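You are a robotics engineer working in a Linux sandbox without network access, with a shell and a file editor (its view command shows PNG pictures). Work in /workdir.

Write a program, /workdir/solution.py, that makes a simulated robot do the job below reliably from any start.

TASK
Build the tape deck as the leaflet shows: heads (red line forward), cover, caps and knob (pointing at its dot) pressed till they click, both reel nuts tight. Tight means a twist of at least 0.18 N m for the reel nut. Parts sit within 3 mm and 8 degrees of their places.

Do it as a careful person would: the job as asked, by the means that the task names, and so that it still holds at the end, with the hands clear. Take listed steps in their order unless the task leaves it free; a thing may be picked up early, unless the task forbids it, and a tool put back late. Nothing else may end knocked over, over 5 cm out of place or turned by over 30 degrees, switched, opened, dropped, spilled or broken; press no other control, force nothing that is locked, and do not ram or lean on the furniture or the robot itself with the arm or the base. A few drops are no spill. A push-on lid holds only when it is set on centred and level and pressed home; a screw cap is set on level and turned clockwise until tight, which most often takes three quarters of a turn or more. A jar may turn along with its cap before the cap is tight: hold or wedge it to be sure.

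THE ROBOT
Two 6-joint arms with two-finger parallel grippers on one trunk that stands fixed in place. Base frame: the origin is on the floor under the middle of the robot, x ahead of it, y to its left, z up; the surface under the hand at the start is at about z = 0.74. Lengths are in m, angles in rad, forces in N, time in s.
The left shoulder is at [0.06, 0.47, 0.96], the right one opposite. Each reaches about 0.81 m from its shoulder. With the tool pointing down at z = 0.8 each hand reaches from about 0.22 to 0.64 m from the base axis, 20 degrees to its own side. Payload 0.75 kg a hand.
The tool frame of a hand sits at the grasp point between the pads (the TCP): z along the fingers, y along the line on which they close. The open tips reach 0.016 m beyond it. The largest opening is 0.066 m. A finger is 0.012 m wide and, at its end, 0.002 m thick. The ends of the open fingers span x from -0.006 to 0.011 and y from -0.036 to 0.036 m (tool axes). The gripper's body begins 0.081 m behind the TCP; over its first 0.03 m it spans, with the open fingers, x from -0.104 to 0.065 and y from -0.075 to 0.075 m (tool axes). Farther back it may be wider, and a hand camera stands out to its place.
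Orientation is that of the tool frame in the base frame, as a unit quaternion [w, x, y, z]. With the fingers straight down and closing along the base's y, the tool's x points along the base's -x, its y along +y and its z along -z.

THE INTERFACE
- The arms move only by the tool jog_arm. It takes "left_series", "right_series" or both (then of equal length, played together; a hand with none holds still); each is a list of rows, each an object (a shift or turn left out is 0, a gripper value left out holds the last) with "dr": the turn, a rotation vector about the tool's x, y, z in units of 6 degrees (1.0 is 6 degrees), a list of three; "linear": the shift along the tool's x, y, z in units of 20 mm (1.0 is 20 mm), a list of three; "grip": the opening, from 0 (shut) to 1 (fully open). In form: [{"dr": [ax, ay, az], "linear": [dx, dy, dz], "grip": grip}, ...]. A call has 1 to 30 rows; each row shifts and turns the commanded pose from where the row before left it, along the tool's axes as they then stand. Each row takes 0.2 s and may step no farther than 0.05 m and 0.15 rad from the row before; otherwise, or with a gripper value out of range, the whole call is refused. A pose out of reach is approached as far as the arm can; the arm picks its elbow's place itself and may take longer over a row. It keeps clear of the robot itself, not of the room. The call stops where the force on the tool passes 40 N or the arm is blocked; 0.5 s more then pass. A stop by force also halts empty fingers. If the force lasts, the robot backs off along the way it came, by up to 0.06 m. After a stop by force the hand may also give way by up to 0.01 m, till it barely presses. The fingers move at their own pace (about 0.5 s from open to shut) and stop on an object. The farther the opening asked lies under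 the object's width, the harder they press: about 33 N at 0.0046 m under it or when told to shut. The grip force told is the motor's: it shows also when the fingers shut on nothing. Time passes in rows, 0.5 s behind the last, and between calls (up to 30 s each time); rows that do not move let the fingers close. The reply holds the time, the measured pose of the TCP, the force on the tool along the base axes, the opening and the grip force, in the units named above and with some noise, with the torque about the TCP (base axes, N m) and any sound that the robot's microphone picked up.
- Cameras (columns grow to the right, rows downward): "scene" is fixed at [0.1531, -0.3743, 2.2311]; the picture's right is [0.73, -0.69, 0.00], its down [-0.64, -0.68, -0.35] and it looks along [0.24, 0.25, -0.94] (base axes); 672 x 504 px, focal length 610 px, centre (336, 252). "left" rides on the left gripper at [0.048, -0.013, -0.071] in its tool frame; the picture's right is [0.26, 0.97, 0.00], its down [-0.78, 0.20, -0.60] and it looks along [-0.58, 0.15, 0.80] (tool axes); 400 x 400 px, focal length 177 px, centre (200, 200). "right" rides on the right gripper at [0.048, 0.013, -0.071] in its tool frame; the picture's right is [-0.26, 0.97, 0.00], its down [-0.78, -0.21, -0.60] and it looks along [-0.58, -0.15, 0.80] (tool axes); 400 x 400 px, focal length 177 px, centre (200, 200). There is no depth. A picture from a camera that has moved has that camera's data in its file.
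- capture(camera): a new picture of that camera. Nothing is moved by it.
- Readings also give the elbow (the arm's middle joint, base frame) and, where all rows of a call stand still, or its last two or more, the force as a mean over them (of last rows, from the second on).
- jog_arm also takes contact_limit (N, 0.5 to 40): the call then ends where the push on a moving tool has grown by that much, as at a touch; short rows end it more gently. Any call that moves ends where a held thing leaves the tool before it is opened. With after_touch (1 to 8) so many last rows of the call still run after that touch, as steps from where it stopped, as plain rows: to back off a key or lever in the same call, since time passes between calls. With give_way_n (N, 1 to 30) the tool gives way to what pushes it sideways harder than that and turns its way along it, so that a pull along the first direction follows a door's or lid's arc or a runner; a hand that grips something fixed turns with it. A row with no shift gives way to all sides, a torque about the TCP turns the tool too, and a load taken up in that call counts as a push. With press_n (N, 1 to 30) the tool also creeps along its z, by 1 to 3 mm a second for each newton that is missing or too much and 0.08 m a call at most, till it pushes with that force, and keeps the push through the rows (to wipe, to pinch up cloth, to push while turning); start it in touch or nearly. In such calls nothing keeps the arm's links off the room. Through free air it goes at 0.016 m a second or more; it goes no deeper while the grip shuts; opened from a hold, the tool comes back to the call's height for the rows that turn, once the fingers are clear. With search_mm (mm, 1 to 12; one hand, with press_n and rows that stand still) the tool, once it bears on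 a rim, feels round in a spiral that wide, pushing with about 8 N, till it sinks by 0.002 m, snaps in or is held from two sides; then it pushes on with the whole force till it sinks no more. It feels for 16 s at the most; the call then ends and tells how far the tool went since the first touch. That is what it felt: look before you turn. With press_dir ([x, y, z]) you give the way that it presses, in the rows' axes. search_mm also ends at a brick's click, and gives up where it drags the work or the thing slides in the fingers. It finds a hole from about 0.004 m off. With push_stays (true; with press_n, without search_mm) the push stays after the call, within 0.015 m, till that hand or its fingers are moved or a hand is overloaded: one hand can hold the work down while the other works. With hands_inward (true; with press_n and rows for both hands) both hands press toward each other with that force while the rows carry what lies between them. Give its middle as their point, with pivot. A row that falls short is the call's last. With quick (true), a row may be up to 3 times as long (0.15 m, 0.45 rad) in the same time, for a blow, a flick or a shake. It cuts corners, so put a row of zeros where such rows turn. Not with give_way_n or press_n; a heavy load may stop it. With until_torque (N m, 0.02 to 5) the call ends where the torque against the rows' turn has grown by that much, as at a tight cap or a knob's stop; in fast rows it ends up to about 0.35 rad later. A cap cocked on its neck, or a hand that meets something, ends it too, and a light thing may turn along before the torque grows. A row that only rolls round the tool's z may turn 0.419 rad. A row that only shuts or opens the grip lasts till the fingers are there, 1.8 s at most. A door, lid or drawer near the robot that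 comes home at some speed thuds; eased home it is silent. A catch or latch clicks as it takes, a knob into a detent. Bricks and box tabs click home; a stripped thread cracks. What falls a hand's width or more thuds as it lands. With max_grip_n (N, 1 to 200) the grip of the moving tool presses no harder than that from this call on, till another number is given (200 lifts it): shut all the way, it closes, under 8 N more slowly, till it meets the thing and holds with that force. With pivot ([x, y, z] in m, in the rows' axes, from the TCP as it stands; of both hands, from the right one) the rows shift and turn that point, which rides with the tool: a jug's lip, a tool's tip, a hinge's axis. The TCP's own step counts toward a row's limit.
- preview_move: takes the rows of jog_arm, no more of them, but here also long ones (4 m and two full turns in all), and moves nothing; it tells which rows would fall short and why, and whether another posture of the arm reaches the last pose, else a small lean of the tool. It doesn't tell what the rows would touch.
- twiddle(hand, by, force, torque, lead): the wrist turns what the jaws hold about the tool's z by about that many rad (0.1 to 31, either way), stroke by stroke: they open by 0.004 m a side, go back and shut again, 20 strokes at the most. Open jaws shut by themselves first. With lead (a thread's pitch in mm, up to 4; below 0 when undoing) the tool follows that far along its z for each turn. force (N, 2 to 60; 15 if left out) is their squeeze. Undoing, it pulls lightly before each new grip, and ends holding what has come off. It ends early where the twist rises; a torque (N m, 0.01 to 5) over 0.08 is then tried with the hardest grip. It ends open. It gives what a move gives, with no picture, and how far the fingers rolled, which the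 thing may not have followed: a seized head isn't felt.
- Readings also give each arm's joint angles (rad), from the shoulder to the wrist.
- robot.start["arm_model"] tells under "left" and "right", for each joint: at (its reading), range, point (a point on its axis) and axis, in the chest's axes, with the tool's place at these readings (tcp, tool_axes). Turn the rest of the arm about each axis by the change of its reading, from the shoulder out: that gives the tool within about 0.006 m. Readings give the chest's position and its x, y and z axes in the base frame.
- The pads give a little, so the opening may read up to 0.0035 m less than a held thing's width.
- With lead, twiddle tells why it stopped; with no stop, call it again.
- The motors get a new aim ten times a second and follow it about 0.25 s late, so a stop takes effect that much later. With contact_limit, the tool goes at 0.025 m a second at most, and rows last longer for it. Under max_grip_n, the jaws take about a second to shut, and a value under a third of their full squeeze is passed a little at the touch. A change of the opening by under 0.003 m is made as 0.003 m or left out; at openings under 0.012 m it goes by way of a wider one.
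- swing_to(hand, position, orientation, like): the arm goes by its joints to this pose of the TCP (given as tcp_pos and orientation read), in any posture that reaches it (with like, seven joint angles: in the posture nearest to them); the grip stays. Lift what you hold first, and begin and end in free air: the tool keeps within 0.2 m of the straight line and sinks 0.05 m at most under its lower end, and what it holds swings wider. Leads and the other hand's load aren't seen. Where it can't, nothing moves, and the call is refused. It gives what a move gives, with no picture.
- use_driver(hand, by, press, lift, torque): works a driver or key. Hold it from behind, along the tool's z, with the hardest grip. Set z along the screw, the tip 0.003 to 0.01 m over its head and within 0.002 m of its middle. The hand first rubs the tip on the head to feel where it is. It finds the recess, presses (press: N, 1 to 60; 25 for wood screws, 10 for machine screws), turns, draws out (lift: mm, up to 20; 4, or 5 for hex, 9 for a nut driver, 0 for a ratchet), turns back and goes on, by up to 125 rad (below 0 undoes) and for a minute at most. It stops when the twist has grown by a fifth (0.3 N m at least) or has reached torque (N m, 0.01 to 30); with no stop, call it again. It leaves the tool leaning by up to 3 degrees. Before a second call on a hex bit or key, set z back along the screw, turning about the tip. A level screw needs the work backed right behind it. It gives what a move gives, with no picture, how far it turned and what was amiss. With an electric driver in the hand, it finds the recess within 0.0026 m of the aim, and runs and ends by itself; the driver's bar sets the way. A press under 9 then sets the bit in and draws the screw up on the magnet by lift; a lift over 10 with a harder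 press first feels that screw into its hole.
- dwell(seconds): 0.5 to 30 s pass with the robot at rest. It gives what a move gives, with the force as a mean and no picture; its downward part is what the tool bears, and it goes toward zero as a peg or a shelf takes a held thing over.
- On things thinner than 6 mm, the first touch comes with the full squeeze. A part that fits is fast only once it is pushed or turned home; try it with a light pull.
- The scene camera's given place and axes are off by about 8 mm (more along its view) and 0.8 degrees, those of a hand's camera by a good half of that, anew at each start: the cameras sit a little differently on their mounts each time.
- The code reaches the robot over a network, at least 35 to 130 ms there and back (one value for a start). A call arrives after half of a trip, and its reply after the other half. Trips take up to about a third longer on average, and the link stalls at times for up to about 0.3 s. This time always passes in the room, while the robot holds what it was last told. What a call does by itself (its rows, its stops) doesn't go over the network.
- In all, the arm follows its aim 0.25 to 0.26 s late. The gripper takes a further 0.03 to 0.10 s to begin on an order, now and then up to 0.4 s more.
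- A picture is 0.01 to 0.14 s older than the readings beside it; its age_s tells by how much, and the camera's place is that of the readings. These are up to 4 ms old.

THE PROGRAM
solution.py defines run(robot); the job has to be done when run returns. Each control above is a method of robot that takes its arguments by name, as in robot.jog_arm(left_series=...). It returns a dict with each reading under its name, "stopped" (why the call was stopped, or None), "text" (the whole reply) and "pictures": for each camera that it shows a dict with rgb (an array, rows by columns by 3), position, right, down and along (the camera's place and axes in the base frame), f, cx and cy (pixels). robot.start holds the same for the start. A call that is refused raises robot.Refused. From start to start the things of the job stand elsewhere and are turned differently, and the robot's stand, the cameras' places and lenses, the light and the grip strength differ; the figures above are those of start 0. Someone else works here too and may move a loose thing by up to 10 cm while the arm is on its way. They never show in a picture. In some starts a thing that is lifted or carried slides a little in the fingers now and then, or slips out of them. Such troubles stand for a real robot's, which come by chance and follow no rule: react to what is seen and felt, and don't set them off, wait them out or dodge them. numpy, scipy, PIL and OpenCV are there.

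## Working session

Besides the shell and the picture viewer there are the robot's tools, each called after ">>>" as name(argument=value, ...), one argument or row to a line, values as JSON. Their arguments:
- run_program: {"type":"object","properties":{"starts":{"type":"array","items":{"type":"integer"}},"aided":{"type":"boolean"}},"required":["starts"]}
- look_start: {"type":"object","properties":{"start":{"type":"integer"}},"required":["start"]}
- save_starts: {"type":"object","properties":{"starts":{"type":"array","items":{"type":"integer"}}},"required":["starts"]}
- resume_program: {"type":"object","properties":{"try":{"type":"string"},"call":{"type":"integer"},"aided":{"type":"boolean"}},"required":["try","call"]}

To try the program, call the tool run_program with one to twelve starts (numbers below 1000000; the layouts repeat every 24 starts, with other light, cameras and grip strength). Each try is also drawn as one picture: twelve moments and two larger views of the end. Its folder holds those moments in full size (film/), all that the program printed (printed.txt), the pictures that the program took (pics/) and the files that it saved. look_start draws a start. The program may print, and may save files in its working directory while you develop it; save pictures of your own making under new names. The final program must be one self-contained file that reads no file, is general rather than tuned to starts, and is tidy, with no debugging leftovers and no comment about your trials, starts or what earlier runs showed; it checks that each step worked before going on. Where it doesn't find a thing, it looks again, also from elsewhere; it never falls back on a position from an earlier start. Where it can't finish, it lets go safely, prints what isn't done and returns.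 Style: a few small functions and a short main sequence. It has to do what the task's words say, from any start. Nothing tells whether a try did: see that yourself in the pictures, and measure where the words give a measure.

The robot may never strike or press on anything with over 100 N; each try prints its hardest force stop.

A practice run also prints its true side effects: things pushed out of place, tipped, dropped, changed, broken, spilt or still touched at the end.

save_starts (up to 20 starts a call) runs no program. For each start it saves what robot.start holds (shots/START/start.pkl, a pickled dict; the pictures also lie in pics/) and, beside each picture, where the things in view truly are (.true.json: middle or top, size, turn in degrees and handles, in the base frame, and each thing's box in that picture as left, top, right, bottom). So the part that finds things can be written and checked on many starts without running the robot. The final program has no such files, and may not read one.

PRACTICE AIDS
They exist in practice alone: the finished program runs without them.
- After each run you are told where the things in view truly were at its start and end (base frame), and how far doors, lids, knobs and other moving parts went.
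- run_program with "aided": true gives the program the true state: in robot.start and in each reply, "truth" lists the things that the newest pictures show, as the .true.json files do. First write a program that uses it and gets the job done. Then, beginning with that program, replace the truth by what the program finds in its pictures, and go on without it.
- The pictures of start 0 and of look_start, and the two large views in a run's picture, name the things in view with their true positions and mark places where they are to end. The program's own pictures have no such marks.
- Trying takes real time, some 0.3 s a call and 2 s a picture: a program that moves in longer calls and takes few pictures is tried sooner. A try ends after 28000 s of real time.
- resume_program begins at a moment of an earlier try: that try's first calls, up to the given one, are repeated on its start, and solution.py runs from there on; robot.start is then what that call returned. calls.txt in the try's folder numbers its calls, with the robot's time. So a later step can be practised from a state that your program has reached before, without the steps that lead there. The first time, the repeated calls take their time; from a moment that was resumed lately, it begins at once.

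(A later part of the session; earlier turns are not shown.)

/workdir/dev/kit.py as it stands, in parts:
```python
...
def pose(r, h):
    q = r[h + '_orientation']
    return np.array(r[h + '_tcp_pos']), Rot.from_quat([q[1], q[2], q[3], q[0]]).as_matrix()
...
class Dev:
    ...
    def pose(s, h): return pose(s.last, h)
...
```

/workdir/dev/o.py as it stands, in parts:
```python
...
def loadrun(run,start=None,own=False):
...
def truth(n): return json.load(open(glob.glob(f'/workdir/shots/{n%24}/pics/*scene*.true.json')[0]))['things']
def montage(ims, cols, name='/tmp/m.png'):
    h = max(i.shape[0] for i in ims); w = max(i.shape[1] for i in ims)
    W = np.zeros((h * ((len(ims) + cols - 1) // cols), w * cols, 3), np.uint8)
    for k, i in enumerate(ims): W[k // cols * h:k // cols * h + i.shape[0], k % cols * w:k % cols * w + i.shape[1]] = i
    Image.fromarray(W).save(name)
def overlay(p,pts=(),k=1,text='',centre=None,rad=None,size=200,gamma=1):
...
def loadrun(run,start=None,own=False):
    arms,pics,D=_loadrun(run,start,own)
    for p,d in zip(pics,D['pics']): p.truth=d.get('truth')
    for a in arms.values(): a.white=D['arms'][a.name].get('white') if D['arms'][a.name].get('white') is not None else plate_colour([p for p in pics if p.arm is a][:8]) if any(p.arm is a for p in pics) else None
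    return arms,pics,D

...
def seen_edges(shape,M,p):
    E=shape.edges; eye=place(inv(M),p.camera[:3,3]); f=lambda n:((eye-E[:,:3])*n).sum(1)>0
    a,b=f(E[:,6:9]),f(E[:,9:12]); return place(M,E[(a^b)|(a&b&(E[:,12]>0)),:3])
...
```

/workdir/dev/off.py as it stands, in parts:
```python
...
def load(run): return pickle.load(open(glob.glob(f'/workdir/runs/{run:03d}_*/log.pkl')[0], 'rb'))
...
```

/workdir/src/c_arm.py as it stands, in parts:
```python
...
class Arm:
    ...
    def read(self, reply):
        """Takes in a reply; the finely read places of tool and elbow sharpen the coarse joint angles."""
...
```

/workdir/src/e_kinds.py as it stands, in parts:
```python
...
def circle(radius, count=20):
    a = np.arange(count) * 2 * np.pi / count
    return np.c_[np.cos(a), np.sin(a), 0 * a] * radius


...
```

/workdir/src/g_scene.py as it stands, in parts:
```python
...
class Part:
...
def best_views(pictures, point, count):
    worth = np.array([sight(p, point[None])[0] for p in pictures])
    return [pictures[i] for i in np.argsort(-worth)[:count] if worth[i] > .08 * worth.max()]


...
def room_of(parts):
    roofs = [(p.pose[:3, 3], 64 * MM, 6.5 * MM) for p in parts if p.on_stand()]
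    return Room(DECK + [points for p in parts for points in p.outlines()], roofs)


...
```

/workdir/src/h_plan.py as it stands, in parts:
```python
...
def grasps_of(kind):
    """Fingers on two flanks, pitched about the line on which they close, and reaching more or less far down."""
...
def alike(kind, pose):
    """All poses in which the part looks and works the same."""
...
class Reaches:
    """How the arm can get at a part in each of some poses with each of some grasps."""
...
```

```bash
cd /workdir && cat src/g_scene.py src/h_plan.py src/i_steps.py
```

```text
# ---------------------------------------------------------------- the things on the table

COUNTS = {'spacer': 3, 'cap': 3, 'guide roller': 2, 'reel table': 2, 'reel nut': 2}
FIXTURES = ('left tray', 'right tray', 'leaflet')
LARGE = ('full reel', 'empty reel', 'cover', 'reel table')
PEGS = {'left tray': [(-29, 72), (-29, 27), (-29, -17)], 'right tray': [(30, 80), (30, 28), (30, -26)]}
TRAY, STAND = TABLE + 12 * MM, TABLE + 36 * MM
YAWS = turn(EZ, np.arange(36) * 10 * DEG)
SURE = .45
TABLE_EDGE = .135
UNSEEN = [block((-300, 300), (-700, 700), 0)] + [block((200 + 25 * i, 600), (-330, 330), -25 + 45 * i) for i in range(6)]


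class Part:
    def __init__(self, kind, pose, score):
        self.kind, self.shape, self.pose, self.score = kind, SHAPES[kind], pose, score
        self.fitted = False

    def outlines(self):
        """Point sets that stand for the part in a Room."""
        if self.kind == 'leaflet':
            return [place(self.pose, box_points((x, x + 50), (-220, 220), (0, 10), 1000)) for x in range(-160, 140, 50)]
        if self.kind.endswith('tray'):
            return [place(self.pose, P) for P in [self.shape.hull] + [disc(*peg, 3, 12) for peg in PEGS[self.kind]]]
        if self.on_stand():
            return [disc(*self.pose[:2, 3] / MM, 36, STAND / MM)]
        return [place(self.pose, P) for P in np.split(self.shape.hull, [8] if self.kind.endswith('head') else [])]

    def on_stand(self):
        return self.kind.endswith(' reel') and STAND < self.pose[2, 3] < 0

    def covers(self, points, margin=0.):
        """Whether points lie within the part's outline."""
        local = abs(place(inv(self.pose), points))
        if self.shape.is_round:
            local[..., 0], local[..., 1] = norm(local[..., :2], axis=-1), 0
        return (local < self.shape.size / 2 + margin).all(-1)


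def lying(shape, R):
    """The shape turned by R, with its lowest point at height zero."""
    return shift(z=-place(R, shape.hull)[:, 2].min()) @ R


def rests(kind):
    """The ways in which a kind of thing lies on a level surface."""
    shape, upright, flipped, side = SHAPES[kind], np.eye(4), turn(EX, np.pi), turn(EX, np.pi / 2)
    if kind == 'leaflet':
        return [lying(shape, turn(EY, -60 * DEG))]
    if kind in FIXTURES or kind.endswith(' reel'):
        return [lying(shape, upright)]
    if kind.endswith('head'):
        return [shift(z=10 * MM)] + [lying(shape, R) for R in (upright, flipped, *(side @ YAWS[::9]))]
    if kind == 'knob':
        return [lying(shape, R) for R in (upright, flipped, *(side @ YAWS[::9]))]
    if kind == 'cover':
        return [lying(shape, R) for R in (upright, turn(EY, np.pi / 2))]
    return [lying(shape, R) for R in ((upright, flipped, side) if kind in ('cap', 'reel nut') else (upright, side))]


def floors(kind, spot, parts):
    """Heights of what a thing at that spot may lie on."""
    if kind in FIXTURES:
        return [TABLE]
    if (abs(spot[:2]) < PLATE + .005).all():
        return [0.]
    if kind.endswith(' reel'):
        return [STAND, TABLE]
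    trays = [p for p in parts if p.kind.endswith('tray')]
    if any(p.covers(np.r_[spot[:2], p.pose[2, 3]], .015) for p in trays):
        return [TABLE, TRAY]
    return [TABLE]


def resting_starts(kind, spot, parts):
    """For each way to lie at a spot, poses to start a search from."""
    yaws = YAWS[np.arange(-2, 3)] if kind in FIXTURES else YAWS
    return [shift(*spot[:2], z) @ yaws @ rest for z in floors(kind, spot, parts) for rest in rests(kind)]


def sight(picture, points):
    """How well a picture shows the points: from nearby, from above, and not behind fingers or deck."""
    ray = picture.camera[:3, 3] - points
    over = points[..., :2] + ray[..., :2] * np.maximum(-points[..., 2:], 0) / ray[..., 2:]
    hidden = (abs(over) < PLATE + .004).all(-1) & (points[..., 2] < 0)
    steep = np.maximum(ray[..., 2], 0) / norm(ray, axis=-1)
    return sample(picture.free, picture.project(points)) * ~hidden * steep ** 4 / (ray * ray).sum(-1)


def best_views(pictures, point, count):
    worth = np.array([sight(p, point[None])[0] for p in pictures])
    return [pictures[i] for i in np.argsort(-worth)[:count] if worth[i] > .08 * worth.max()]


class Overview:
    """Pictures laid together over the table, to tell where a paint shows."""
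    CELL = 3 * MM

    def __init__(self, pictures, parts, deck_too):
        self.pictures, self.looks = pictures, {}
        self.x, self.y = np.meshgrid(np.arange(-.28, .34, self.CELL), np.arange(-.68, .72, self.CELL), indexing='ij')
        self.on_deck = (abs(self.x) < PLATE[0]) & (abs(self.y) < PLATE[1] + .008)
        points = np.stack([self.x, self.y, 0 * self.x + TABLE], -1)
        self.allowed = (self.x > pictures[0].arm.cal[0] + TABLE_EDGE) & (deck_too | ~self.on_deck)
        for leaflet in (p for p in parts if p.kind == 'leaflet'):
            local = place(inv(leaflet.pose), points)
            self.allowed &= (local[..., 2] > .008) | (abs(local[..., 1]) > .22)

    def evidence(self, paint, height):
        if height not in self.looks:
            points = np.stack([self.x, self.y, height + np.where(self.on_deck, 0, TABLE)], -1)
            self.looks[height] = [(np.float32(p.project(points)), np.float32(sight(p, points) * self.allowed)) for p in self.pictures]
        shown = sum(sample(layer(p, paint, 2), uv) * worth for p, (uv, worth) in zip(self.pictures, self.looks[height]))
        return shown / (1000 * sum(worth for _, worth in self.looks[height]) + 500)

    def patches(self, paint, size, heights, count):
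        """The spots that look most like a patch of that paint and size."""
        maps, size = [self.evidence(paint, h) for h in heights], size / self.CELL
        blobs = np.max([cv2.GaussianBlur(m, (0, 0), .3 * size) - cv2.GaussianBlur(m, (0, 0), .6 * size) for m in maps], 0)
        peaks = np.argwhere((blobs == cv2.dilate(blobs, np.ones((int(size * .6) * 2 + 1,) * 2))) & (blobs > .04))
        peaks = sorted(map(tuple, peaks), key=lambda i: -blobs[i])[:count]
        return [np.array([self.x[i], self.y[i], heights[0] + TABLE * ~self.on_deck[i]]) for i in peaks]

    def candidates(self, kind):
        shape = SHAPES[kind]
        if kind in LARGE or kind in FIXTURES:
            return self.patches(shape.paint, shape.scale, (.048, .024) if kind.endswith(' reel') else (.024,), 5)
        spots = []
        for paint in {'black': ('black', 'steel', 'brass'), 'steel': ('steel', 'black')}.get(shape.paint, [shape.paint]):
            for new in self.patches(paint, .02, (.012, .024), 14 if paint == shape.paint else 10):
                if all(norm(new - old) > .01 for old in spots):
                    spots.append(new)
        return spots


def sightings(kind, overview, parts):
    """Likely places of a kind of thing, as parts with their scores."""
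    found, shape = [], SHAPES[kind]
    for spot in overview.candidates(kind):
        views = best_views(overview.pictures, spot, 4)
        if views and not any(p.covers(spot) for p in parts if p.kind not in FIXTURES):
            starts, doubt = np.concatenate(resting_starts(kind, spot, parts)), .002 + .1 * shape.scale
            pose, score = search(shape, views[:2], starts, [doubt, doubt, 0, 0, 0, .1], 400, 4)
            if score > .6 * SURE:
                starts[:, :2, 3] = pose[:2, 3]
                found.append(Part(kind, *search(shape, views, starts, [doubt / 2, doubt / 2, 0, 0, 0, .1], 900)))
    return found


def find_leaflet(pictures):
    views = best_views(pictures, np.array([.3, 0, 0]), 4)
    starts = shift(.37, 0, TABLE) @ rests('leaflet')[0]
    return Part('leaflet', *search(SHAPES['leaflet'], views, starts[None], [.04, .07, 0, 0, 0, .25], 3000, 14))


def adopt(found, parts):
    """Adds the best sightings to the parts, as long as their kind is short and their place is free."""
    for new in sorted(found, key=lambda p: (.2 - p.score) * p.shape.scale ** .5):
        short = sum(p.kind == new.kind for p in parts) < COUNTS.get(new.kind, 1)
        taken = any(p.covers(new.pose[:3, 3], 3 * MM) or new.covers(p.pose[:3, 3], 3 * MM)
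                    for p in parts if (p.kind in FIXTURES) == (new.kind in FIXTURES))
        if short and not taken and new.score > SURE:
            parts.append(new)


def take_stock(pictures, parts, deck_too=False):
    """Seeks all kinds of things that are missing among the parts."""
    overview = Overview(pictures, parts, deck_too)
    for kinds in (FIXTURES[:2], LARGE, ('reel nut', 'cap'), [k for k in SHAPES if k not in FIXTURES]):
        missing = [k for k in kinds if sum(p.kind == k for p in parts) < COUNTS.get(k, 1)]
        adopt([new for kind in missing for new in sightings(kind, overview, parts)], parts)


def room_of(parts):
    roofs = [(p.pose[:3, 3], 64 * MM, 6.5 * MM) for p in parts if p.on_stand()]
    return Room(DECK + [points for p in parts for points in p.outlines()], roofs)


def tilt(pose, other):
    """Angle between the ways up of two poses, as seen from the part."""
    return angle_between(pose[2, :3], other[2, :3])


def locate(kind, pictures, spot, doubt, parts):
    """Pose and score of a part near a spot: lying in one of its ways, or leaning if that fits clearly better."""
    shape = SHAPES[kind]
    found = [search(shape, pictures, starts, [doubt, doubt, 0, 0, 0, .1], 300 + int(doubt * 1e5), 7)
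             for starts in resting_starts(kind, spot, parts)]
    found.sort(key=lambda f: -f[1])
    best = max((search(shape, pictures, pose[None], [MM, MM, 0, 0, 0, .05], 300) for pose, _ in found[:3]), key=lambda f: f[1])
    if kind in FIXTURES:
        return best
    starts = np.array([pose for pose, _ in found[:4]])
    starts[:, :3, 3] = best[0][:3, 3]
    leaning = search(shape, pictures, starts, [3 * MM, 3 * MM, 3 * MM, .4, .4, .4], 2400, 12)
    return leaning if leaning[1] > best[1] + .06 and tilt(leaning[0], best[0]) > 9 * DEG else best


# ---------------------------------------------------------------- choosing grasps

HOVER = 55 * MM
SPACE = np.array([5, 2.5]) * MM     # room left beside a part by the open fingers: as a rule, and at the least
REGRASP = 2.5


class Grasps:
    """Tool poses in a part's frame, each with the width that it spans and its cost."""

    def __init__(self, frames, widths, costs):
        self.frames, self.widths, self.costs = frames, widths, costs


def grasps_of(kind):
    """Fingers on two flanks, pitched about the line on which they close, and reaching more or less far down."""
    shape = SHAPES[kind]
    spins = {'knob': np.arange(0, 360, 15), 'cover': [90, 270]}.get(kind, [0] if shape.is_round else [0, 90, 180, 270])
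    spin, pitch, depth = grid(np.radians(spins), np.arange(-180, 180, 7.5 if shape.is_round else 10) * DEG, [-.3, .1, .4, .7])
    frames = turn(EZ, spin) @ turn(EY, np.pi + pitch) @ shift(-TIP_MIDDLE, 0, depth * min(shape.size[2] / 2, .01) - TIP)
    widths = np.full(len(spin), shape.size[0]) if shape.is_round else abs(frames[:, :3, 1]) @ shape.size
    return Grasps(frames, widths, .7 - depth)


def alike(kind, pose):
    """All poses in which the part looks and works the same."""
    shape = SHAPES[kind]
    if kind == 'cover':
        return pose @ YAWS[::18]
    if not shape.is_round or kind == 'knob':
        return pose[None]
    level = pose @ turn(EZ, np.arctan2(pose[2, 1], pose[2, 0]))
    return level @ YAWS


def strain(q):
    """Cost of a posture: a stretched elbow, a straight wrist or a joint near its limit."""
    cost = (2 * ramp(q[..., 2], .8, .3) + 2 * ramp(abs(q[..., 4]), .35, .1)
            + ramp(np.minimum(q - LOW, HIGH - q)[..., [0, 1, 3, 4, 5]].min(-1), .2, 0))
    return np.nan_to_num(cost, nan=np.inf)


class Reaches:
    """How the arm can get at a part in each of some poses with each of some grasps."""

    def __init__(self, arm, poses, grasps, room, load=None):
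        """With load (the part's hull) the hand may also come in slantwise, along its fingers."""
        self.arm, self.grasps, self.poses = arm, grasps, poses
        size = len(poses), len(grasps.frames)
        self.cost, self.q = np.full(size, np.inf), np.zeros(size + (6,))
        self.way, self.space = np.zeros(size + (3,)), np.zeros(size)
        rises = np.einsum('pi,gij->pgj', poses[:, 2, :3], grasps.frames[:, :3, :3])
        p, g = np.nonzero((rises[..., 2] < -.42) & (abs(rises[..., 1]) < .55))
        for way in (EZ, None)[:1 + (load is not None)]:
            self.consider(p, g, way, room, load)

    def consider(self, p, g, way, room, load):
        tools = self.poses[p] @ self.grasps.frames[g]
        ways = -tools[:, :3, 2] if way is None else np.broadcast_to(way, (len(p), 3))
        q, over = self.arm.solve(tools), self.arm.solve(frame(p=HOVER * ways) @ tools)
        cost = np.maximum(strain(q), strain(over)) + np.where(abs(q - over).max(-1) < .7, 0, np.inf)
        q, cost = q[np.arange(len(q)), cost.argmin(1)], cost.min(1)
        gaze = np.arccos(-tools[:, 2, :3] @ self.arm.mount()[:3, 2])
        cost += 2.4 * (1 + tools[:, 2, 2]) + 4 * abs(tools[:, 2, 1]) + .3 * gaze ** 2 + (way is None)
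        space = np.zeros(len(p))
        for width in np.unique(self.grasps.widths.round(4)):
            i = np.nonzero((cost < self.cost[p, g]) & (abs(self.grasps.widths[g] - width) < 1e-4))[0]
            for height in (0, .01, .02, .035, HOVER):
                raised = frame(p=height * ways[i]) @ tools[i]
                free = np.minimum(room.body(raised), room.fingers(raised, width, 0)) if height in (0, HOVER) else np.ones(len(i))
                free = np.minimum(free, room.fingers(raised, width + 2 * SPACE[1]))
                if load is not None and height:
                    free = np.minimum(free, room.above(place(frame(p=height * ways[i]) @ self.poses[p[i]], load), 0).min(-1))
                i = i[free > MM]
            roomy = np.min([room.fingers(frame(p=h * ways[i]) @ tools[i], width + 2 * SPACE[0], 2) for h in (0, .015)], 0) > MM
            space[i] = np.where(roomy, *SPACE)
        cost += np.select([space == SPACE[0], space > 0], [0, 1.2], np.inf)
        i = cost < self.cost[p, g]
        self.cost[p[i], g[i]], self.q[p[i], g[i]], self.way[p[i], g[i]], self.space[p[i], g[i]] = cost[i], q[i], ways[i], space[i]

    def best(self, extra=0.):
        """The cheapest move, given what else each pose or grasp costs."""
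        total = self.cost + extra
        return Move(self, np.unravel_index(total.argmin(), total.shape), total.min())


class Move:
    """One way for an arm to get at a part."""

    def __init__(self, reaches, index, cost):
        self.arm, self.cost, self.pose = reaches.arm, cost, reaches.poses[index[0]]
        self.grasp, self.width = reaches.grasps.frames[index[1]], reaches.grasps.widths[index[1]]
        self.q, self.way, self.opening = reaches.q[index], reaches.way[index], self.width + 2 * reaches.space[index]

    def tool(self, height=0.):
        return frame(p=height * self.way) @ self.pose @ self.grasp


def free_spots(part, room, edge):
    """Free level places to put a part down: near where it is, on the deck, and in front of the deck."""
    x, y = grid(np.arange(edge + .04, .2, .01), np.arange(-.55, .56, .01))
    spots = np.c_[x, y, np.where((abs(x) < PLATE[0]) & (abs(y) < PLATE[1]), 0, TABLE)]
    radius = part.shape.size.max() / 2 + .004
    around = spots[:, None] + np.concatenate([circle(radius * k, 12) for k in (.01, .5, 1)])
    crowding = sum((room.above(spots[:, None] + circle(radius + r, 20), 5) < -MM).mean(1) for r in (.005, .02, .04))
    level = (abs(room.above(around, 2)) < MM).all(1)
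    costs = [np.where(level, norm(spots[:, :2] - aim, axis=1) + .5 * crowding, np.inf)
             for aim in (part.pose[:2, 3], (.03, 0), (-.16, 0))]
    return spots[np.unique([c.argmin() for c in costs])]


class Plan:
    """The cheapest ways to bring a part to its goal, putting it down between grasps where one grasp won't do."""

    def __init__(self, arms, part, goal, room):
        self.arms, self.part, self.room = arms, part, room
        self.grasps, self.goals = grasps_of(part.kind), alike(part.kind, goal)
        self.onward = {arm: Reaches(arm, self.goals, self.grasps, room).cost.min(0) for arm in arms}
        self.stops = None

    def add_stops(self):
        kind = self.part.kind
        ways = rests(kind)
        ways = [ways[1], *ways[3:]] if kind.endswith('head') else ways[:1] + ways[2:3] * (kind in ('cap', 'reel nut', 'knob'))
        spots = free_spots(self.part, self.room, self.arms[0].cal[0] + TABLE_EDGE)
        yaws = YAWS[::2]
        self.stops = np.concatenate([frame(p=spot) @ yaws @ way for spot in spots for way in ways])
        costs = {arm: Reaches(arm, self.stops, self.grasps, self.room).cost for arm in self.arms}
        any_yaw = self.part.shape.is_round and kind != 'knob'
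        for _ in range(3):
            self.after = REGRASP + np.min([(costs[a] + self.grasps.costs + self.onward[a]).min(1) for a in self.arms], 0)
            if any_yaw:
                self.after[:len(yaws)] = self.after[:len(yaws)].min()
                groups = self.after.reshape(-1, len(yaws))
                groups[::len(ways)] = groups[::len(ways)].min(1, keepdims=True)
            for arm in self.arms:
                self.onward[arm] = np.minimum(self.onward[arm], (costs[arm] + self.after[:, None]).min(0))

    def first_move(self):
        poses = alike(self.part.kind, self.part.pose)
        loose = self.part.shape.hull if self.part.pose[2, 3] < TRAY + 2 * MM else None
        reaches = [Reaches(arm, poses, self.grasps, self.room, loose) for arm in self.arms]
        while True:
            move = min((r.best(self.grasps.costs + self.onward[r.arm]) for r in reaches), key=lambda m: m.cost)
            if self.stops is not None or move.cost < 2 + REGRASP:
                break
            self.add_stops()
        if np.isinf(move.cost):
            raise Trouble(f'no way to grasp the {self.part.kind}')
        return move

    def next_move(self, arm, grasp, width):
        """Where to take the part that is held so, and whether that is its goal."""
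        held = Grasps(grasp[None], np.array([width]), 0)
        raised = [shift(z=h) for h in (0, 1.5 * MM, 3 * MM)]
        final = min((Reaches(arm, up @ self.goals, held, self.room).best(i / 2) for i, up in enumerate(raised)), key=lambda m: m.cost)
        if final.cost > 2 + REGRASP and self.stops is None:
            self.add_stops()
        if self.stops is not None:
            stop = min((Reaches(arm, up @ self.stops, held, self.room).best(self.after[:, None] + i / 2) for i, up in enumerate(raised)),
                       key=lambda m: m.cost)
            if stop.cost < final.cost:
                return stop, False
        if np.isinf(final.cost):
            raise Trouble(f'no place for the {self.part.kind}')
        return final, True


# ---------------------------------------------------------------- the leaflet's steps: kind and place of its middle (mm)

POSTS = GUIDE_POSTS + [PINCH_POST]
STEPS = ([(kind, (*socket, 20)) for kind, socket in zip(('erase head', 'record head', 'play head'), SOCKETS)]
         + [('cover', (-68, 12, 17.5)), ('knob', (*KNOB_SHAFT, 10))]
         + [('spacer', (*post, 5)) for post in POSTS]
         + [(kind, (*post, 17)) for kind, post in zip(('guide roller', 'guide roller', 'pinch roller'), POSTS)]
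         + [('cap', (*post, 30.5)) for post in POSTS]
         + [('reel table', (*spindle, 8)) for spindle in SPINDLES]
         + [(kind, (*spindle, 22)) for kind, spindle in zip(('full reel', 'empty reel'), SPINDLES)]
         + [('reel nut', (*spindle, 37)) for spindle in SPINDLES])
```

```bash
cd /workdir && cat dev/hooks.py dev/exp2.py dev/o.py dev/t_plan.py dev/t_survey.py; ls runs; ls /tmp/*.pkl
```

```text
# ==== development hooks
import pickle, time, sys
np.set_printoptions(precision=3, suppress=True, linewidth=220)
_log = open('dev.txt', 'w'); _t0 = time.time(); _pics = []
def say(*a): print('%5.0f' % (time.time() - _t0), *a, file=_log, flush=True)
def _snap2(self):
    r = self.robot.capture(camera=self.name)
    p = Picture(self, r['pictures'][self.name]); p.truth = r.get('truth'); p.index = len(_pics); _pics.append(p); p.cal0 = self.cal.copy(); return p
Arm.snap = _snap2
def dump(arms, **extra):
    pickle.dump(dict(pics=[dict(arm=p.arm.name, q=p.q, width=p.width, rgb=np.uint8(p.rgb), f=p.focal, cal=p.cal0, tag=getattr(p, 'tag', ''), truth=p.truth) for p in _pics],
                     arms={a.name: dict(cal=a.cal, doubt=a.doubt, nominal_mount=a.nominal_mount) for a in arms}, **extra), open('dump.pkl', 'wb'))
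_calls = open('jog.txt', 'w'); _jog = Arm.jog
def _jog2(self, rows, **o):
    r = _jog(self, rows, **o)
    print(r['clock'], self.name, len(rows), o, 'stopped:', r['stopped'], 'q', self.q, 'tip', place(self.tool(), [0, 0, TIP]) * 1e3, 'w %.1f' % (self.width * 1e3), 'F', r[self.name + '_force'], 'T', r[self.name + '_ft_torque'], 'G', r[self.name + '_grip_force'],
          '|', ' / '.join(l for l in r['text'].split('\n') if not l.startswith(('left_', 'right_', 'chest', 'clock'))), file=_calls, flush=True)
    return r
Arm.jog = _jog2
def quick(arms, run, start):
    D = pickle.load(open(f'/workdir/runs/{run:03d}_start{start}/dump.pkl', 'rb'))
    for a in arms:
        v = D['arms'][a.name]; a.cal, a.doubt, a.nominal_mount = v['cal'], v['doubt'], v['nominal_mount']
    return D
def things_of(t):
    return [] if not t else t['things'] if isinstance(t, dict) else t
def run(robot):
    left, right = arms = Arm(robot, 'left'), Arm(robot, 'right')
    room = Room(DECK + LEAFLET + [block((-300, 300), (-700, 700), 0)])
    known = []
    def note(t):
        for x in things_of(t):
            if 'centre' in x and not any(x['name'] == y['name'] and norm(np.subtract(x['centre'], y['centre'])) < .004 for y in known): known.append(x)
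    note(robot.start.get('truth'))
    try:
        left.park(room)
        for arm, other in ((right, left), (left, right)):
            pics = learn_arm(arm, room)
            for p in pics: note(p.truth)
            if arm is right: left.guess_deck(right.shoulder - right.cal[:3])
            s = -arm.side
            for x, y, d in [(.15, .1, .33), (-.19, .06, .28), (-.14, .28, .27), (-.12, .48, .27), (.02, .38, .27), (.16, .46, .27), (.14, .26, .27)]:
                arm.travel(arm.aim_camera(np.array([x, y * s, TABLE]), d, room), room)
                p = arm.snap(); p.tag = 'survey'; note(p.truth)
            arm.park(room)
        say([x['name'] for x in known])
        for arm in (left, right):
            T = twist(arm.cal[:6]) @ frame(p=-arm.shoulder)
            P = [(x, place(T, np.array(x['centre']))) for x in known if max(x['size']) < .14]
            room = Room(DECK + LEAFLET + [block((-300, 300), (-700, 700), -45)] + [disc(*(p[:2] * 1e3), 10 + 500 * max(x['size']), (p[2] + .02) * 1e3) for x, p in P])
            mine = sorted([(x, p) for x, p in P if (p[1] > 0) == (arm is left)], key=lambda a: np.arctan2(a[1][0], abs(a[1][1])))
            for i, (x, p) in enumerate(mine):
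                out = unit((p - arm.cal[:3]) * [1, 1, 0]); big = max(x['size']) > .1
                for direction, d in ((-EZ, .16), (-EZ + .8 * place(turn(EZ, (.9, -.9, 0)[i % 3]), out), .15)):
                    for extra in (0, .03, .06, .1):
                        try:
                            arm.travel(arm.aim_camera(p, d + extra + .03 * big, room, direction), room)
                            pic = arm.snap(); pic.tag = ('close', x['name'], x['centre'])
                            break
                        except Trouble as e: say(x['name'], extra, e)
            arm.park(room)
    finally:
        say('clock', right.reply['clock']); dump(arms, known=known)
import os,glob,json,pickle,time,sys,copy
from PIL import Image
for _f in sorted(glob.glob('/workdir/src/*.py')): exec(compile(open(_f).read(),_f,'exec'))
np.set_printoptions(precision=3, suppress=True, linewidth=220)
def say(*a): print(*a)
class FakeRobot:
    def __init__(s,n): s.start=pickle.load(open(f'/workdir/shots/{n%24}/start.pkl','rb'))
def loadrun(run,start=None,own=False):
    d=glob.glob(f'/workdir/runs/{run:03d}_start{"*" if start is None else start}')[0] if isinstance(run,int) else run
    D=pickle.load(open(d+'/dump.pkl','rb')); n=int(d.split('start')[-1].split('_')[0]); arms={}
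    for k,v in D['arms'].items():
        a=arms[k]=Arm(FakeRobot(n),k); a.cal,a.doubt,a.nominal_mount=v['cal'],v['doubt'],v['nominal_mount']
    pics=[]
    for i,p in enumerate(D['pics']):
        a=arms[p['arm']]; a.q,a.width=p['q'],p['width']; c=a.cal
        if own: a.cal=p['cal']
        P=Picture(a,dict(rgb=p['rgb'],f=p['f'],cx=200,cy=200)); P.tag=p['tag']; P.index=i; P.cal0=p['cal']; pics.append(P); a.cal=c
    return arms,pics,D
def truth(n): return json.load(open(glob.glob(f'/workdir/shots/{n%24}/pics/*scene*.true.json')[0]))['things']
def montage(ims, cols, name='/tmp/m.png'):
    h = max(i.shape[0] for i in ims); w = max(i.shape[1] for i in ims)
    W = np.zeros((h * ((len(ims) + cols - 1) // cols), w * cols, 3), np.uint8)
    for k, i in enumerate(ims): W[k // cols * h:k // cols * h + i.shape[0], k % cols * w:k % cols * w + i.shape[1]] = i
    Image.fromarray(W).save(name)
def overlay(p,pts=(),k=1,text='',centre=None,rad=None,size=200,gamma=1):
    if centre is None: A=np.array([[k,0,(k-1)/2],[0,k,(k-1)/2.]]); n=int(400*k)
    else:
        Y=place(p.view,np.array(centre)); u=p.pixels(Y); k=size/2/(rad/norm(Y)*p.focal*(norm(Y)/Y[2])**1.5); n=size; A=np.array([[k,0,n/2-k*u[0]],[0,k,n/2-k*u[1]]])
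    im=cv2.warpAffine(255*(p.rgb/255)**gamma,A,(n,n),flags=cv2.INTER_CUBIC).clip(0,255).astype(np.uint8)
    for X,c in zip(pts,[(255,0,255),(0,255,255),(0,255,0),(255,255,0)]*20):
        X=np.asarray(X)
        if not len(X): continue
        uv=X if X.shape[-1]==2 else p.project(X)
        for u in np.clip(uv@A[:,:2].T+A[:,2],-99,3000): cv2.circle(im,np.int32(u*16),11,c,-1,cv2.LINE_AA,4)
    cv2.putText(im,str(text),(3,13),0,.45,(255,255,0),1); return im

_loadrun=loadrun
def loadrun(run,start=None,own=False):
    arms,pics,D=_loadrun(run,start,own)
    for p,d in zip(pics,D['pics']): p.truth=d.get('truth')
    for a in arms.values(): a.white=D['arms'][a.name].get('white') if D['arms'][a.name].get('white') is not None else plate_colour([p for p in pics if p.arm is a][:8]) if any(p.arm is a for p in pics) else None
    return arms,pics,D

NAME={'roller spacer':'spacer','roller cap':'cap','head cover':'cover'}
def seen_edges(shape,M,p):
    E=shape.edges; eye=place(inv(M),p.camera[:3,3]); f=lambda n:((eye-E[:,:3])*n).sum(1)>0
    a,b=f(E[:,6:9]),f(E[:,9:12]); return place(M,E[(a^b)|(a&b&(E[:,12]>0)),:3])
def marks(shape,M,p):
    o=[np.zeros((0,3))]; eye=place(inv(M),p.camera[:3,3])
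    for k,S in shape.spots.items():
        if k in('red','steel') and k!=shape.paint: o.append(place(M,S[(S[:,6]>0)&(((eye-S[:,:3])*S[:,3:6]).sum(1)>0),:3]))
    if 'green' in shape.spots and shape.paint!='green': o.append(place(M,[[0,0,-.018]]))
    return np.concatenate(o)
def show(shape,M,p,text='',size=160,gamma=.8):
    return overlay(p,[seen_edges(shape,M,p),marks(shape,M,p)],text=text,centre=M[:3,3],rad=shape.size.max()*.6+.012,size=size,gamma=gamma)

def ortho(pics,z=TABLE,cell=.002,xr=(-.28,.42),yr=(-.62,.68)):
    x,y=np.meshgrid(np.arange(xr[1],xr[0],-cell),np.arange(yr[1],yr[0],-cell),indexing='ij'); P=np.stack([x,y,0*x+z],-1); A=0;W=1e-12
    for p in pics:
        uv=p.project(P); d=p.camera[:3,3]-P; w=sample(p.free,uv)*(d[...,2]/norm(d,axis=-1))**30*(place(p.view,P)[...,2]>.02)
        A=A+sample(p.rgb,uv)*w[...,None]; W=W+w
    return np.uint8(np.clip(A/W[...,None],0,255))
exec(open('/workdir/dev/o.py').read())
runs=[tuple(map(int,a.split('.'))) for a in sys.argv[1:]] or [(14,24),(14,25),(14,27),(14,28),(14,29),(14,30),(14,31),(12,19),(13,2),(13,11),(13,14),(13,17)]
for r,s in runs:
    arms,pics,D=loadrun(r,s); arms=list(arms.values()); parts=[Part(*x) for x in pickle.load(open(f'/tmp/parts{s}.pkl','rb'))]; o=[]; t=time.time()
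    for kind,g in STEPS:
        goal=frame(p=np.array(g)*MM); c=[p for p in parts if p.kind==kind and not p.fitted]
        if not c: continue
        p=min(c,key=lambda p:norm(p.pose[:3,3]-goal[:3,3])); txt=kind[:4]+':'
        if not kind.endswith(' reel'):
          try:
            for k in range(5):
                plan=Plan(arms,p,goal,room_of([x for x in parts if x is not p])); m=plan.first_move(); n,fin=plan.next_move(m.arm,m.grasp,m.width)
                L=lambda m:'%d'%round(np.degrees(np.arccos(-m.tool()[2,2]))*np.sign(m.tool()[2,0]))
                txt+=m.arm.name[0]+L(m)+('/' if m.way[2]<.999 else '')+'>'+L(n)+('[%.0f]'%m.cost if k==0 else ''); p.pose=n.pose
                if fin: break
          except Trouble as e: txt+='FAIL '+str(e)
        p.pose=goal; p.fitted=True; o.append(txt)
    print(s,'%.0fs'%(time.time()-t),' '.join(o))
exec(open('/workdir/dev/o.py').read())
ims=[]
runs=[tuple(map(int,a.split('.'))) for a in sys.argv[1:]] or [(14,24),(14,25),(14,27),(14,28),(14,29),(14,30),(14,31),(12,19),(13,2),(13,11),(13,14),(13,17)]
_adopt=adopt
def adopt(found,parts):
    _adopt(found,parts); global rest; rest=[f for f in found if f not in parts]
for r,s in runs:
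    arms,pics,D=loadrun(r,s); S=[p for p in pics if p.tag=='survey']; t=time.time()
    parts=[find_leaflet(pics[:30])]; take_stock(S,parts); t=time.time()-t
    im=ortho(S)
    for p in parts:
        for o in p.outlines():
            uv=np.c_[(.68-o[:,1])/.002,(.42-o[:,0])/.002]; cv2.polylines(im,[cv2.convexHull(np.int32(uv))],True,(255,0,255))
        u=p.pose[:3,3]; cv2.putText(im,p.kind[:3]+'%d'%(p.score*10),(int((.68-u[1])/.002)+6,int((.42-u[0])/.002)-5),0,.4,(0,255,255))
    ims.append(im)
    miss=[k for k in SHAPES if sum(p.kind==k for p in parts)<COUNTS.get(k,1)]
    free=[f for f in rest if not any(p.covers(f.pose[:3,3],.004) for p in parts if p.kind not in FIXTURES)]
    print(s,'%.1fs'%t,'missing',miss,'low',[(p.kind,round(float(p.score),2)) for p in sorted(parts,key=lambda p:p.score)[:3]],'false',[(p.kind,round(float(p.score),2)) for p in sorted(free,key=lambda p:-p.score)[:3]])
    pickle.dump([(p.kind,p.pose,p.score) for p in parts],open(f'/tmp/parts{s}.pkl','wb'))
montage(ims,3)
003_start1
004_start0
005_start3
006_start3
007_start3
008_start3
009_start3
010_start3
011_start3
011_start4
012_start19
013_start0
013_start1
013_start11
013_start14
013_start16
013_start17
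013_start18
013_start2
013_start20
013_start23
013_start5
013_start9
014_start24
014_start25
014_start27
014_start28
014_start29
014_start30
014_start31
014_start32
015_start28
016_start28
/tmp/fits.pkl
/tmp/parts11.pkl
/tmp/parts14.pkl
/tmp/parts17.pkl
/tmp/parts19.pkl
/tmp/parts2.pkl
/tmp/parts24.pkl
/tmp/parts25.pkl
/tmp/parts27.pkl
/tmp/parts28.pkl
/tmp/parts29.pkl
/tmp/parts30.pkl
/tmp/parts31.pkl
```

View /workdir/start0/pics/000_scene.png

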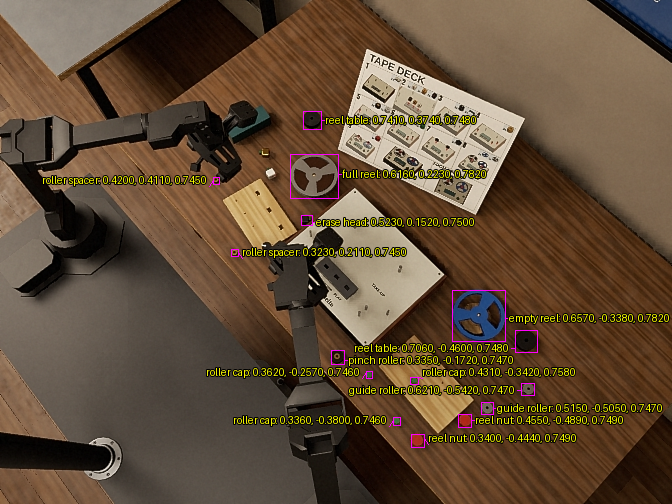

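```bash
cd /workdir && sed -i 's/gaze = np.arccos(-tools\[:, 2, :3\] @ self.arm.mount()\[:3, 2\])/gaze = angle_between(-tools[:, 2, :3], self.arm.mount()[:3, 2])/' src/h_plan.py && sed -i 's/np.arccos(-m.tool()\[2,2\])/np.arccos(np.clip(-m.tool()[2,2],-1,1))/' dev/t_plan.py && timeout 550 python3 dev/t_plan.py 2>&1 | tail -30
```

```text
24 25s eras:l-50>40[7]r20>20 reco:l10>10[6]r-50>40 play:l10>10[5]l40>-50 cove:l30>30[1] knob:l0>0[0] spac:l8>7[0] spac:l8>7[3]r0>0 spac:l-53>-52[4] guid:r37>38[2] guid:r7>7[0] pinc:r8>7[0] cap:r38>38[2] cap:r7>7[0] cap:r8>7[0] reel:l38>38[2] reel:r30>30[1] full: empt: reel:r-45>-45[3] reel:r23>22[0]
25 22s eras:l40>40[6]r30>30 reco:FAIL no way to grasp the record head play:l40>40[5]r0>0 cove:l40>40[5]r10>10 knob:l30>30[1] spac:l30>30[2] spac:r22>22[1] spac:l-45>-45[8]r0>0 guid:r7>7[0] guid:r8>7[0] pinc:r7>7[0] cap:r7>7[0] cap:r8>7[0] cap:r7>7[0] reel:l38>38[6]r22>22 reel:r15>15[0] full: empt: reel:r38>-52[2] reel:r15/>15[1]
27 20s eras:l-30/>-30[8]r40>-50 reco:l40>-50[9]r40>-50r10>10 play:l40>-50[2] cove:l20>20[0] knob:l8>7[0] spac:l0>0[0] spac:r-45>-45[4] spac:l15>15[3]r0>0 guid:FAIL no way to grasp the guide roller guid:r8>7[0] pinc:r7>7[0] cap:r15>15[1] cap:r8>7[0] cap:r8>7[0] reel:l30>30[1] reel:r7>7[0] full: empt: reel:r23>22[0] reel:r8>7[0]
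28 32s eras:l10>10[7]r40>-50 reco:l40>-50[5]r10>10 play:l0>0[9]l40>-50r10>10 cove:l40>40[1] knob:l8>7[0] spac:r0>0[0] spac:r0>0[0] spac:l22>22[4]r0>0 guid:FAIL no way to grasp the guide roller guid:r-8>-7[0] pinc:r7>7[0] cap:r8>7[0] cap:r8>7[0] cap:r8>7[0] reel:l38>38[2] reel:r8>7[0] full: empt: reel:r8>7[0] reel:r7>7[0]
29 32s eras:l20>20[5]r40>-50 reco:l-20>-20[11]l40>-50r10>10 play:l40>-50[9]r30>-60 cove:l40>40[1] knob:r7>7[0] spac:r0>0[1] spac:l30>30[4]r0>0 spac:l30>30[4]r0>0 guid:r8>7[0] pinc:r7>7[0] cap:r8>7[0] cap:r8>7[0] cap:r8>7[0] reel:l38>38[1] reel:r8>7[0] full: empt: reel:r15>15[0] reel:r7>7[0]
30 23s eras:l20>20[5]r40>-50 reco:l40>-50[6]r10>10 play:l20>20[5]l40>-50 cove:l40>40[1] knob:l8>7[0] spac:r0>0[0] spac:r22>22[1] spac:l38>38[5]r0>0 guid:r8>7[0] guid:r8>7[0] pinc:r7>7[0] cap:r8>7[0] cap:r7>7[0] cap:r8>7[0] reel:l38>38[1] reel:r8>7[0] full: empt: reel:r7>7[0] reel:r8>7[0]
31 20s reco:l0>0[5]l-50>40 play:l-50>40[7]l40>-50 cove:l20>20[0] knob:l8>7[0] spac:l0>0[0] spac:l15>15[5]r0>0 spac:l38>38[2] guid:r30>30[1] guid:r8>7[0] pinc:r8>7[0] cap:r30>30[1] cap:r8>7[0] cap:r8>7[0] reel:l23>22[1] reel:r15>15[0] full: empt: reel:r38>38[1] reel:r8>7[0]
19 26s eras:r40>-50[3] reco:l-60>30[7]r-30>60 play:FAIL no way to grasp the play head cove:l-60>-60[12]r40>40 spac:l38>38[2] spac:FAIL no way to grasp the spacer spac:FAIL no way to grasp the spacer guid:r8>7[0] guid:r8>7[0] pinc:r22/>22[4] cap:r8>7[0] cap:r7>7[0] cap:r7>7[0] reel:r15>15[0] reel:FAIL no way to grasp the reel table full: empt: reel:r8>7[0] reel:r8>7[0]
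2 20s eras:l20>20[0] reco:l10>10[5]r-50>40 play:l30>-60[5] cove:l30>30[1] knob:l8>7[0] spac:l8>7[1] spac:l0>0[3]r15>15 guid:l7>7[0] guid:FAIL no way to grasp the guide roller pinc:r7>7[0] cap:r8>7[3]l7>7 cap:r8>7[0] cap:r8>7[0] reel:l38>38[2] reel:r38>38[1] full: empt: reel:r7>7[4]l38>38 reel:r38>38[1]
11 54s eras:FAIL no way to grasp the erase head reco:l40>-50[6]r10>10 play:l-50>40[9]r40>-50r10>10 cove:l40>40[5]r10>10 knob:l-45>-45[7]r7>7 spac:r7>7[0] spac:l-52>-52[9]r0>0 spac:l-53>-52[9]r0>0 guid:FAIL no way to grasp the guide roller guid:r22>22[1] pinc:FAIL no way to grasp the pinch roller cap:r7>7[0] cap:r8>7[0] cap:r7>7[0] reel:l45>45[6]r15>15 reel:r30>30[1] full: empt: reel:r22>22[0] reel:r7>7[0]
14 27s eras:l20>20[5]r40>-50 reco:l-10>-10[10]r-50>40 play:l20>20[6]l40>-50 cove:l10>10[0] knob:l8>7[0] spac:l23>22[1] spac:FAIL no way to grasp the spacer spac:l23>22[1] guid:FAIL no way to grasp the guide roller guid:r8>7[0] pinc:r8>7[0] cap:l22>22[1] cap:r7>7[0] cap:r-8>-7[0] reel:l30>30[1] reel:r7>7[0] full: empt: reel:r38>38[1] reel:r8>7[0]
17 28s eras:l10>10[6]r40>-50 reco:l10>10[5]r-50>40 play:FAIL no way to grasp the play head cove:l20>20[0] knob:l8>7[0] spac:l15>15[1] spac:l0>0[3]r0>0 spac:l38>38[3] guid:FAIL no way to grasp the guide roller guid:r8>7[0] pinc:r7>7[0] cap:r30>30[1] cap:r8>7[0] cap:r8>7[0] reel:l22>22[1] reel:r7>7[0] full: empt: reel:r38>38[1] reel:r8>7[0]
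```

```bash
cd /workdir && cat > dev/t_fail.py <<'E'
exec(open('/workdir/dev/o.py').read())
cases=[(14,25,'record head'),(14,27,'guide roller'),(14,28,'guide roller'),(12,19,'play head'),(12,19,'spacer'),(12,19,'reel table'),(13,2,'guide roller'),(13,11,'erase head'),(13,11,'guide roller'),(13,11,'pinch roller'),(13,14,'spacer'),(13,14,'guide roller'),(13,17,'play head'),(13,17,'guide roller')]
ims=[]
for r,s,kind in cases:
    arms,pics,D=loadrun(r,s); arms=list(arms.values()); parts=[Part(*x) for x in pickle.load(open(f'/tmp/parts{s}.pkl','rb'))]
    S=[p for p in pics if p.tag=='survey']
    for p in [p for p in parts if p.kind==kind]:
        room=room_of([x for x in parts if x is not p]); G=grasps_of(kind)
        c=[Reaches(a,alike(kind,p.pose),G,room,p.shape.hull).cost.min() for a in arms]
        if min(c)<99: continue
        print(s,kind,p.pose[:3,3]*1e3,'up',p.pose[2,:3],'score %.2f'%p.score,'dist',[round(float(norm((p.pose[:3,3]-a.cal[:3])[:2])),2) for a in arms])
        v=best_views(S,p.pose[:3,3],1)[0]
        ims.append(overlay(v,[seen_edges(p.shape,p.pose,v)],text='%d %s'%(s,kind),centre=p.pose[:3,3],rad=.07,size=240,gamma=.7))
montage(ims,5)
E
python3 dev/t_fail.py
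```

```text
25 record head [114.031 393.333 -64.5  ] up [ 0. -1.  0.] score 1.13 dist [0.65, 0.88]
27 guide roller [173.188 -95.07  -67.5  ] up [0. 0. 1.] score 0.90 dist [0.86, 0.61]
28 guide roller [172.579 -54.769 -67.5  ] up [0. 0. 1.] score 1.30 dist [0.86, 0.6]
2 guide roller [ 125.448 -208.621  -67.5  ] up [0. 0. 1.] score 1.31 dist [0.93, 0.69]
11 erase head [ 26.636 209.516 -64.5  ] up [ 0. -1.  0.] score 1.07 dist [0.68, 0.68]
11 guide roller [ 160.658 -238.805  -67.5  ] up [0. 0. 1.] score 0.76 dist [1.11, 0.63]
11 pinch roller [  13.546 -406.837  -67.5  ] up [0. 0. 1.] score 0.52 dist [1.18, 0.5]
14 spacer [194.67  108.612 -69.5  ] up [0. 0. 1.] score 1.30 dist [0.66, 0.8]
14 guide roller [ 183.304 -143.916  -67.5  ] up [0. 0. 1.] score 1.40 dist [0.82, 0.63]
17 play head [ 18.677 298.583 -64.5  ] up [0. 1. 0.] score 1.28 dist [0.49, 0.84]
17 guide roller [166.083 -35.643 -67.5  ] up [0. 0. 1.] score 1.14 dist [0.81, 0.7]
```

View /tmp/m.png

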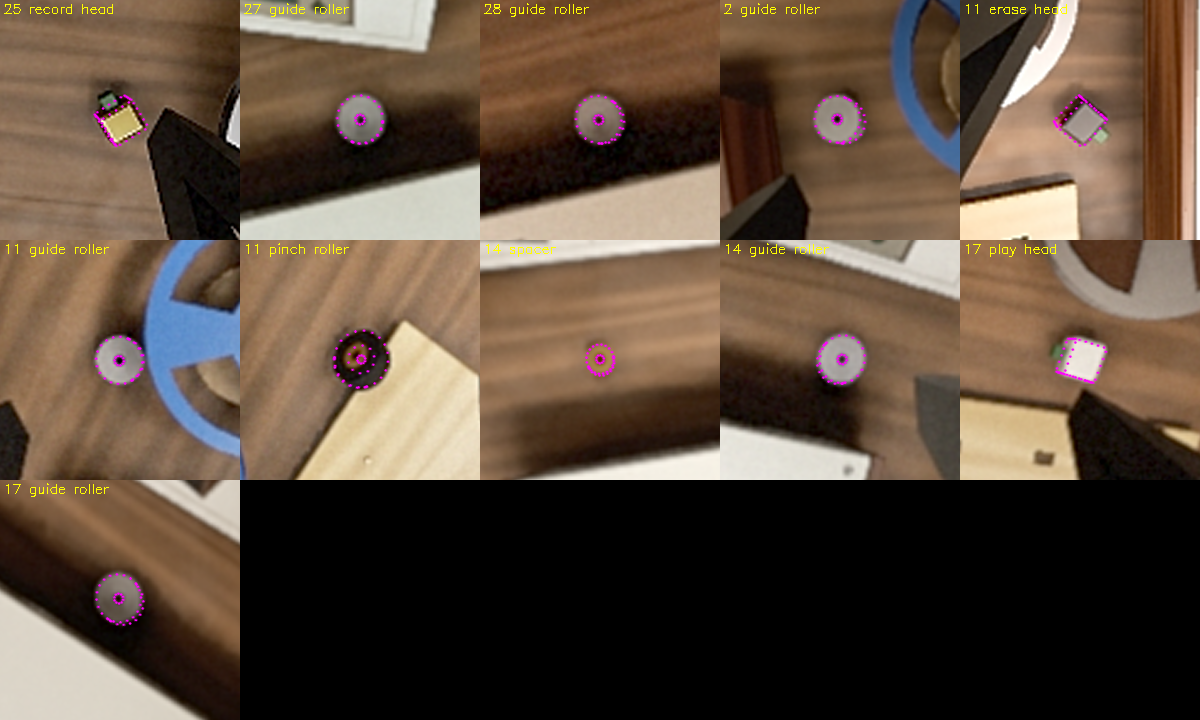

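```bash
cd /workdir && cat > /tmp/a.py <<'E'
exec(open('/workdir/dev/o.py').read())
d=pickle.load(open('dev/decks.pkl','rb')); print(type(d), d[0] if not isinstance(d,dict) else list(d.items())[:2])
print(json.load(open(glob.glob('/workdir/shots/17/pics/*scene*.true.json')[0])).keys())
print(truth(17)[:3])
print([t['name'] for t in truth(17)])
E
python3 /tmp/a.py; ls runs/014_start24; cat runs/014_start24/*.txt | tail -30 | cut -c1-300
```

```text
<class 'dict'> [(0, (np.float64(0.5319999999999996), np.float64(-0.044000000000000705), np.float64(-1.0))), (1, (np.float64(0.5299999999999996), np.float64(-0.18800000000000083), np.float64(0.0)))]
dict_keys(['time_s', 'things'])
[{'name': 'reel table', 'centre': [0.634, 0.353, 0.748], 'size': [0.05, 0.05, 0.016], 'yaw': 153.0, 'tilt': 0, 'foot_top_z': [0.74, 0.756], 'box': [294, 104, 314, 125]}, {'name': 'full reel', 'centre': [0.583, 0.239, 0.782], 'size': [0.127, 0.127, 0.012], 'yaw': -136.0, 'tilt': 0, 'foot_top_z': [0.776, 0.788], 'box': [298, 125, 351, 176]}, {'name': 'reel table', 'centre': [0.29, -0.308, 0.748], 'size': [0.05, 0.05, 0.016], 'yaw': 108.0, 'tilt': 0, 'foot_top_z': [0.74, 0.756], 'box': [414, 384, 438, 408]}]
['reel table', 'full reel', 'reel table', 'empty reel', 'roller spacer', 'guide roller', 'roller spacer', 'guide roller', 'roller spacer', 'pinch roller', 'reel nut', 'reel nut', 'roller cap', 'roller cap', 'roller cap', 'erase head']
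calls.txt
dev.txt
dump.pkl
film
film.png
pics
printed.txt
solution.py
116 212.6 s jog_arm
117 212.7 s capture
118 216.7 s jog_arm
119 216.8 s capture
120 223.5 s jog_arm
121 223.5 s capture
122 227.8 s jog_arm
123 227.8 s capture
124 232.7 s jog_arm
125 232.8 s capture
126 237.8 s jog_arm
127 237.9 s capture
128 244.2 s jog_arm
129 244.2 s capture
130 248.7 s jog_arm
131 248.8 s capture
132 255.4 s jog_arm
133 256.4 s jog_arm
134 256.5 s capture
135 260.3 s jog_arm
136 260.4 s capture
137 265.6 s jog_arm
138 265.7 s capture
139 269.8 s jog_arm
140 269.8 s capture
141 275.9 s jog_arm
142 275.9 s capture
143 279.5 s jog_arm
   86 ['reel table', 'full reel', 'reel table', 'empty reel', 'roller spacer', 'guide roller', 'roller spacer', 'guide roller', 'roller spacer', 'pinch roller', 'reel nut', 'reel nut', 'roller cap', 'roller cap', 'roller cap', 'erase head', 'record head', 'play head']
  196 clock 279.5
```

```bash
cd /workdir && cat > /tmp/a.py <<'E'
exec(open('/workdir/dev/o.py').read())
d=pickle.load(open('dev/decks.pkl','rb'))
ims=[]
for n in range(24):
    X,Y,yaw=d[n]; T={}
    for f in glob.glob(f'/workdir/shots/{n}/pics/*.true.json'):
        for t in json.load(open(f))['things']:
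            if 'centre' in t: T[(t['name'],tuple(np.round(t['centre'],2)))]=t
    im=np.full((300,520,3),255,np.uint8); s=400
    px=lambda p:(int(260-p[1]*s),int(300-(p[0]-.15)*s))
    cv2.rectangle(im,px((X+.1346,Y+.17)),px((X-.1346,Y-.17)),(0,0,0))
    for y in(.47,-.47):
        cv2.circle(im,px((.06,y)),int(.6*s),(200,200,200)); cv2.circle(im,px((.06,y)),int(.7*s),(255,200,200))
    o=[]
    for t in T.values():
        c=t['centre']; dist=min(np.hypot(c[0]-.06,c[1]-y) for y in(.47,-.47))
        col={'reel table':(0,0,0),'roller spacer':(200,150,0),'guide roller':(120,120,120),'pinch roller':(100,0,100),'reel nut':(255,0,0),'roller cap':(0,180,0)}.get(t['name'],(0,0,255))
        cv2.circle(im,px(c),int(max(t['size'])/2*s),col,1 if t['name'].endswith(' reel') else -1)
        gap=np.hypot(max(abs(c[0]-X)-.1346,0),max(abs(c[1]-Y)-.17,0))
        if (gap<.065 and c[0]>X-.1 and dist>.55) or dist>.68: o.append('%s(%.0f,%.0f) d%.2f'%(t['name'],(c[0]-X)*1e3,(c[1]-Y)*1e3,dist))
    cv2.putText(im,str(n),(5,20),0,.6,(0,0,0)); ims.append(cv2.resize(im,None,fx=.75,fy=.75,interpolation=cv2.INTER_AREA)); print(n,'%.2f %.2f'%(X,Y),o)
montage(ims,4)
E
python3 /tmp/a.py
```

```text
0 0.53 -0.04 ['reel table(209,418) d0.69', 'erase head(-9,196) d0.56']
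1 0.53 -0.19 ['full reel(121,272) d0.71', 'roller spacer(-25,180) d0.64']
2 0.58 -0.00 ['reel table(169,431) d0.69', 'full reel(177,284) d0.72', 'guide roller(125,-208) d0.69']
3 0.42 -0.11 ['guide roller(174,-81) d0.60']
4 0.41 -0.15 ['guide roller(190,-55) d0.60', 'erase head(11,195) d0.56']
5 0.43 -0.11 ['erase head(13,185) d0.55']
6 0.78 -0.13 []
7 0.47 -0.03 ['roller spacer(173,217) d0.65']
8 0.47 -0.15 ['guide roller(196,-95) d0.64']
9 0.46 -0.14 ['full reel(193,261) d0.69', 'roller spacer(13,207) d0.58']
10 0.49 -0.18 ['guide roller(129,-184) d0.57']
11 0.53 -0.20 ['full reel(96,276) d0.69', 'erase head(19,202) d0.67']
12 0.51 -0.04 []
13 0.42 -0.18 []
14 0.43 -0.02 ['guide roller(181,-124) d0.64', 'roller spacer(192,129) d0.67']
15 0.51 -0.10 []
16 0.48 -0.16 ['roller spacer(229,372) d0.70', 'guide roller(166,-47) d0.64']
17 0.48 -0.04 ['guide roller(157,-48) d0.70', 'erase head(40,193) d0.56']
18 0.42 -0.12 []
19 0.44 -0.24 ['full reel(196,294) d0.71', 'roller spacer(63,203) d0.62']
20 0.50 -0.19 ['full reel(178,284) d0.73', 'guide roller(155,-222) d0.60']
21 0.52 -0.10 ['erase head(10,205) d0.59']
22 0.58 -0.02 []
23 0.52 -0.06 ['erase head(20,182) d0.59']
```

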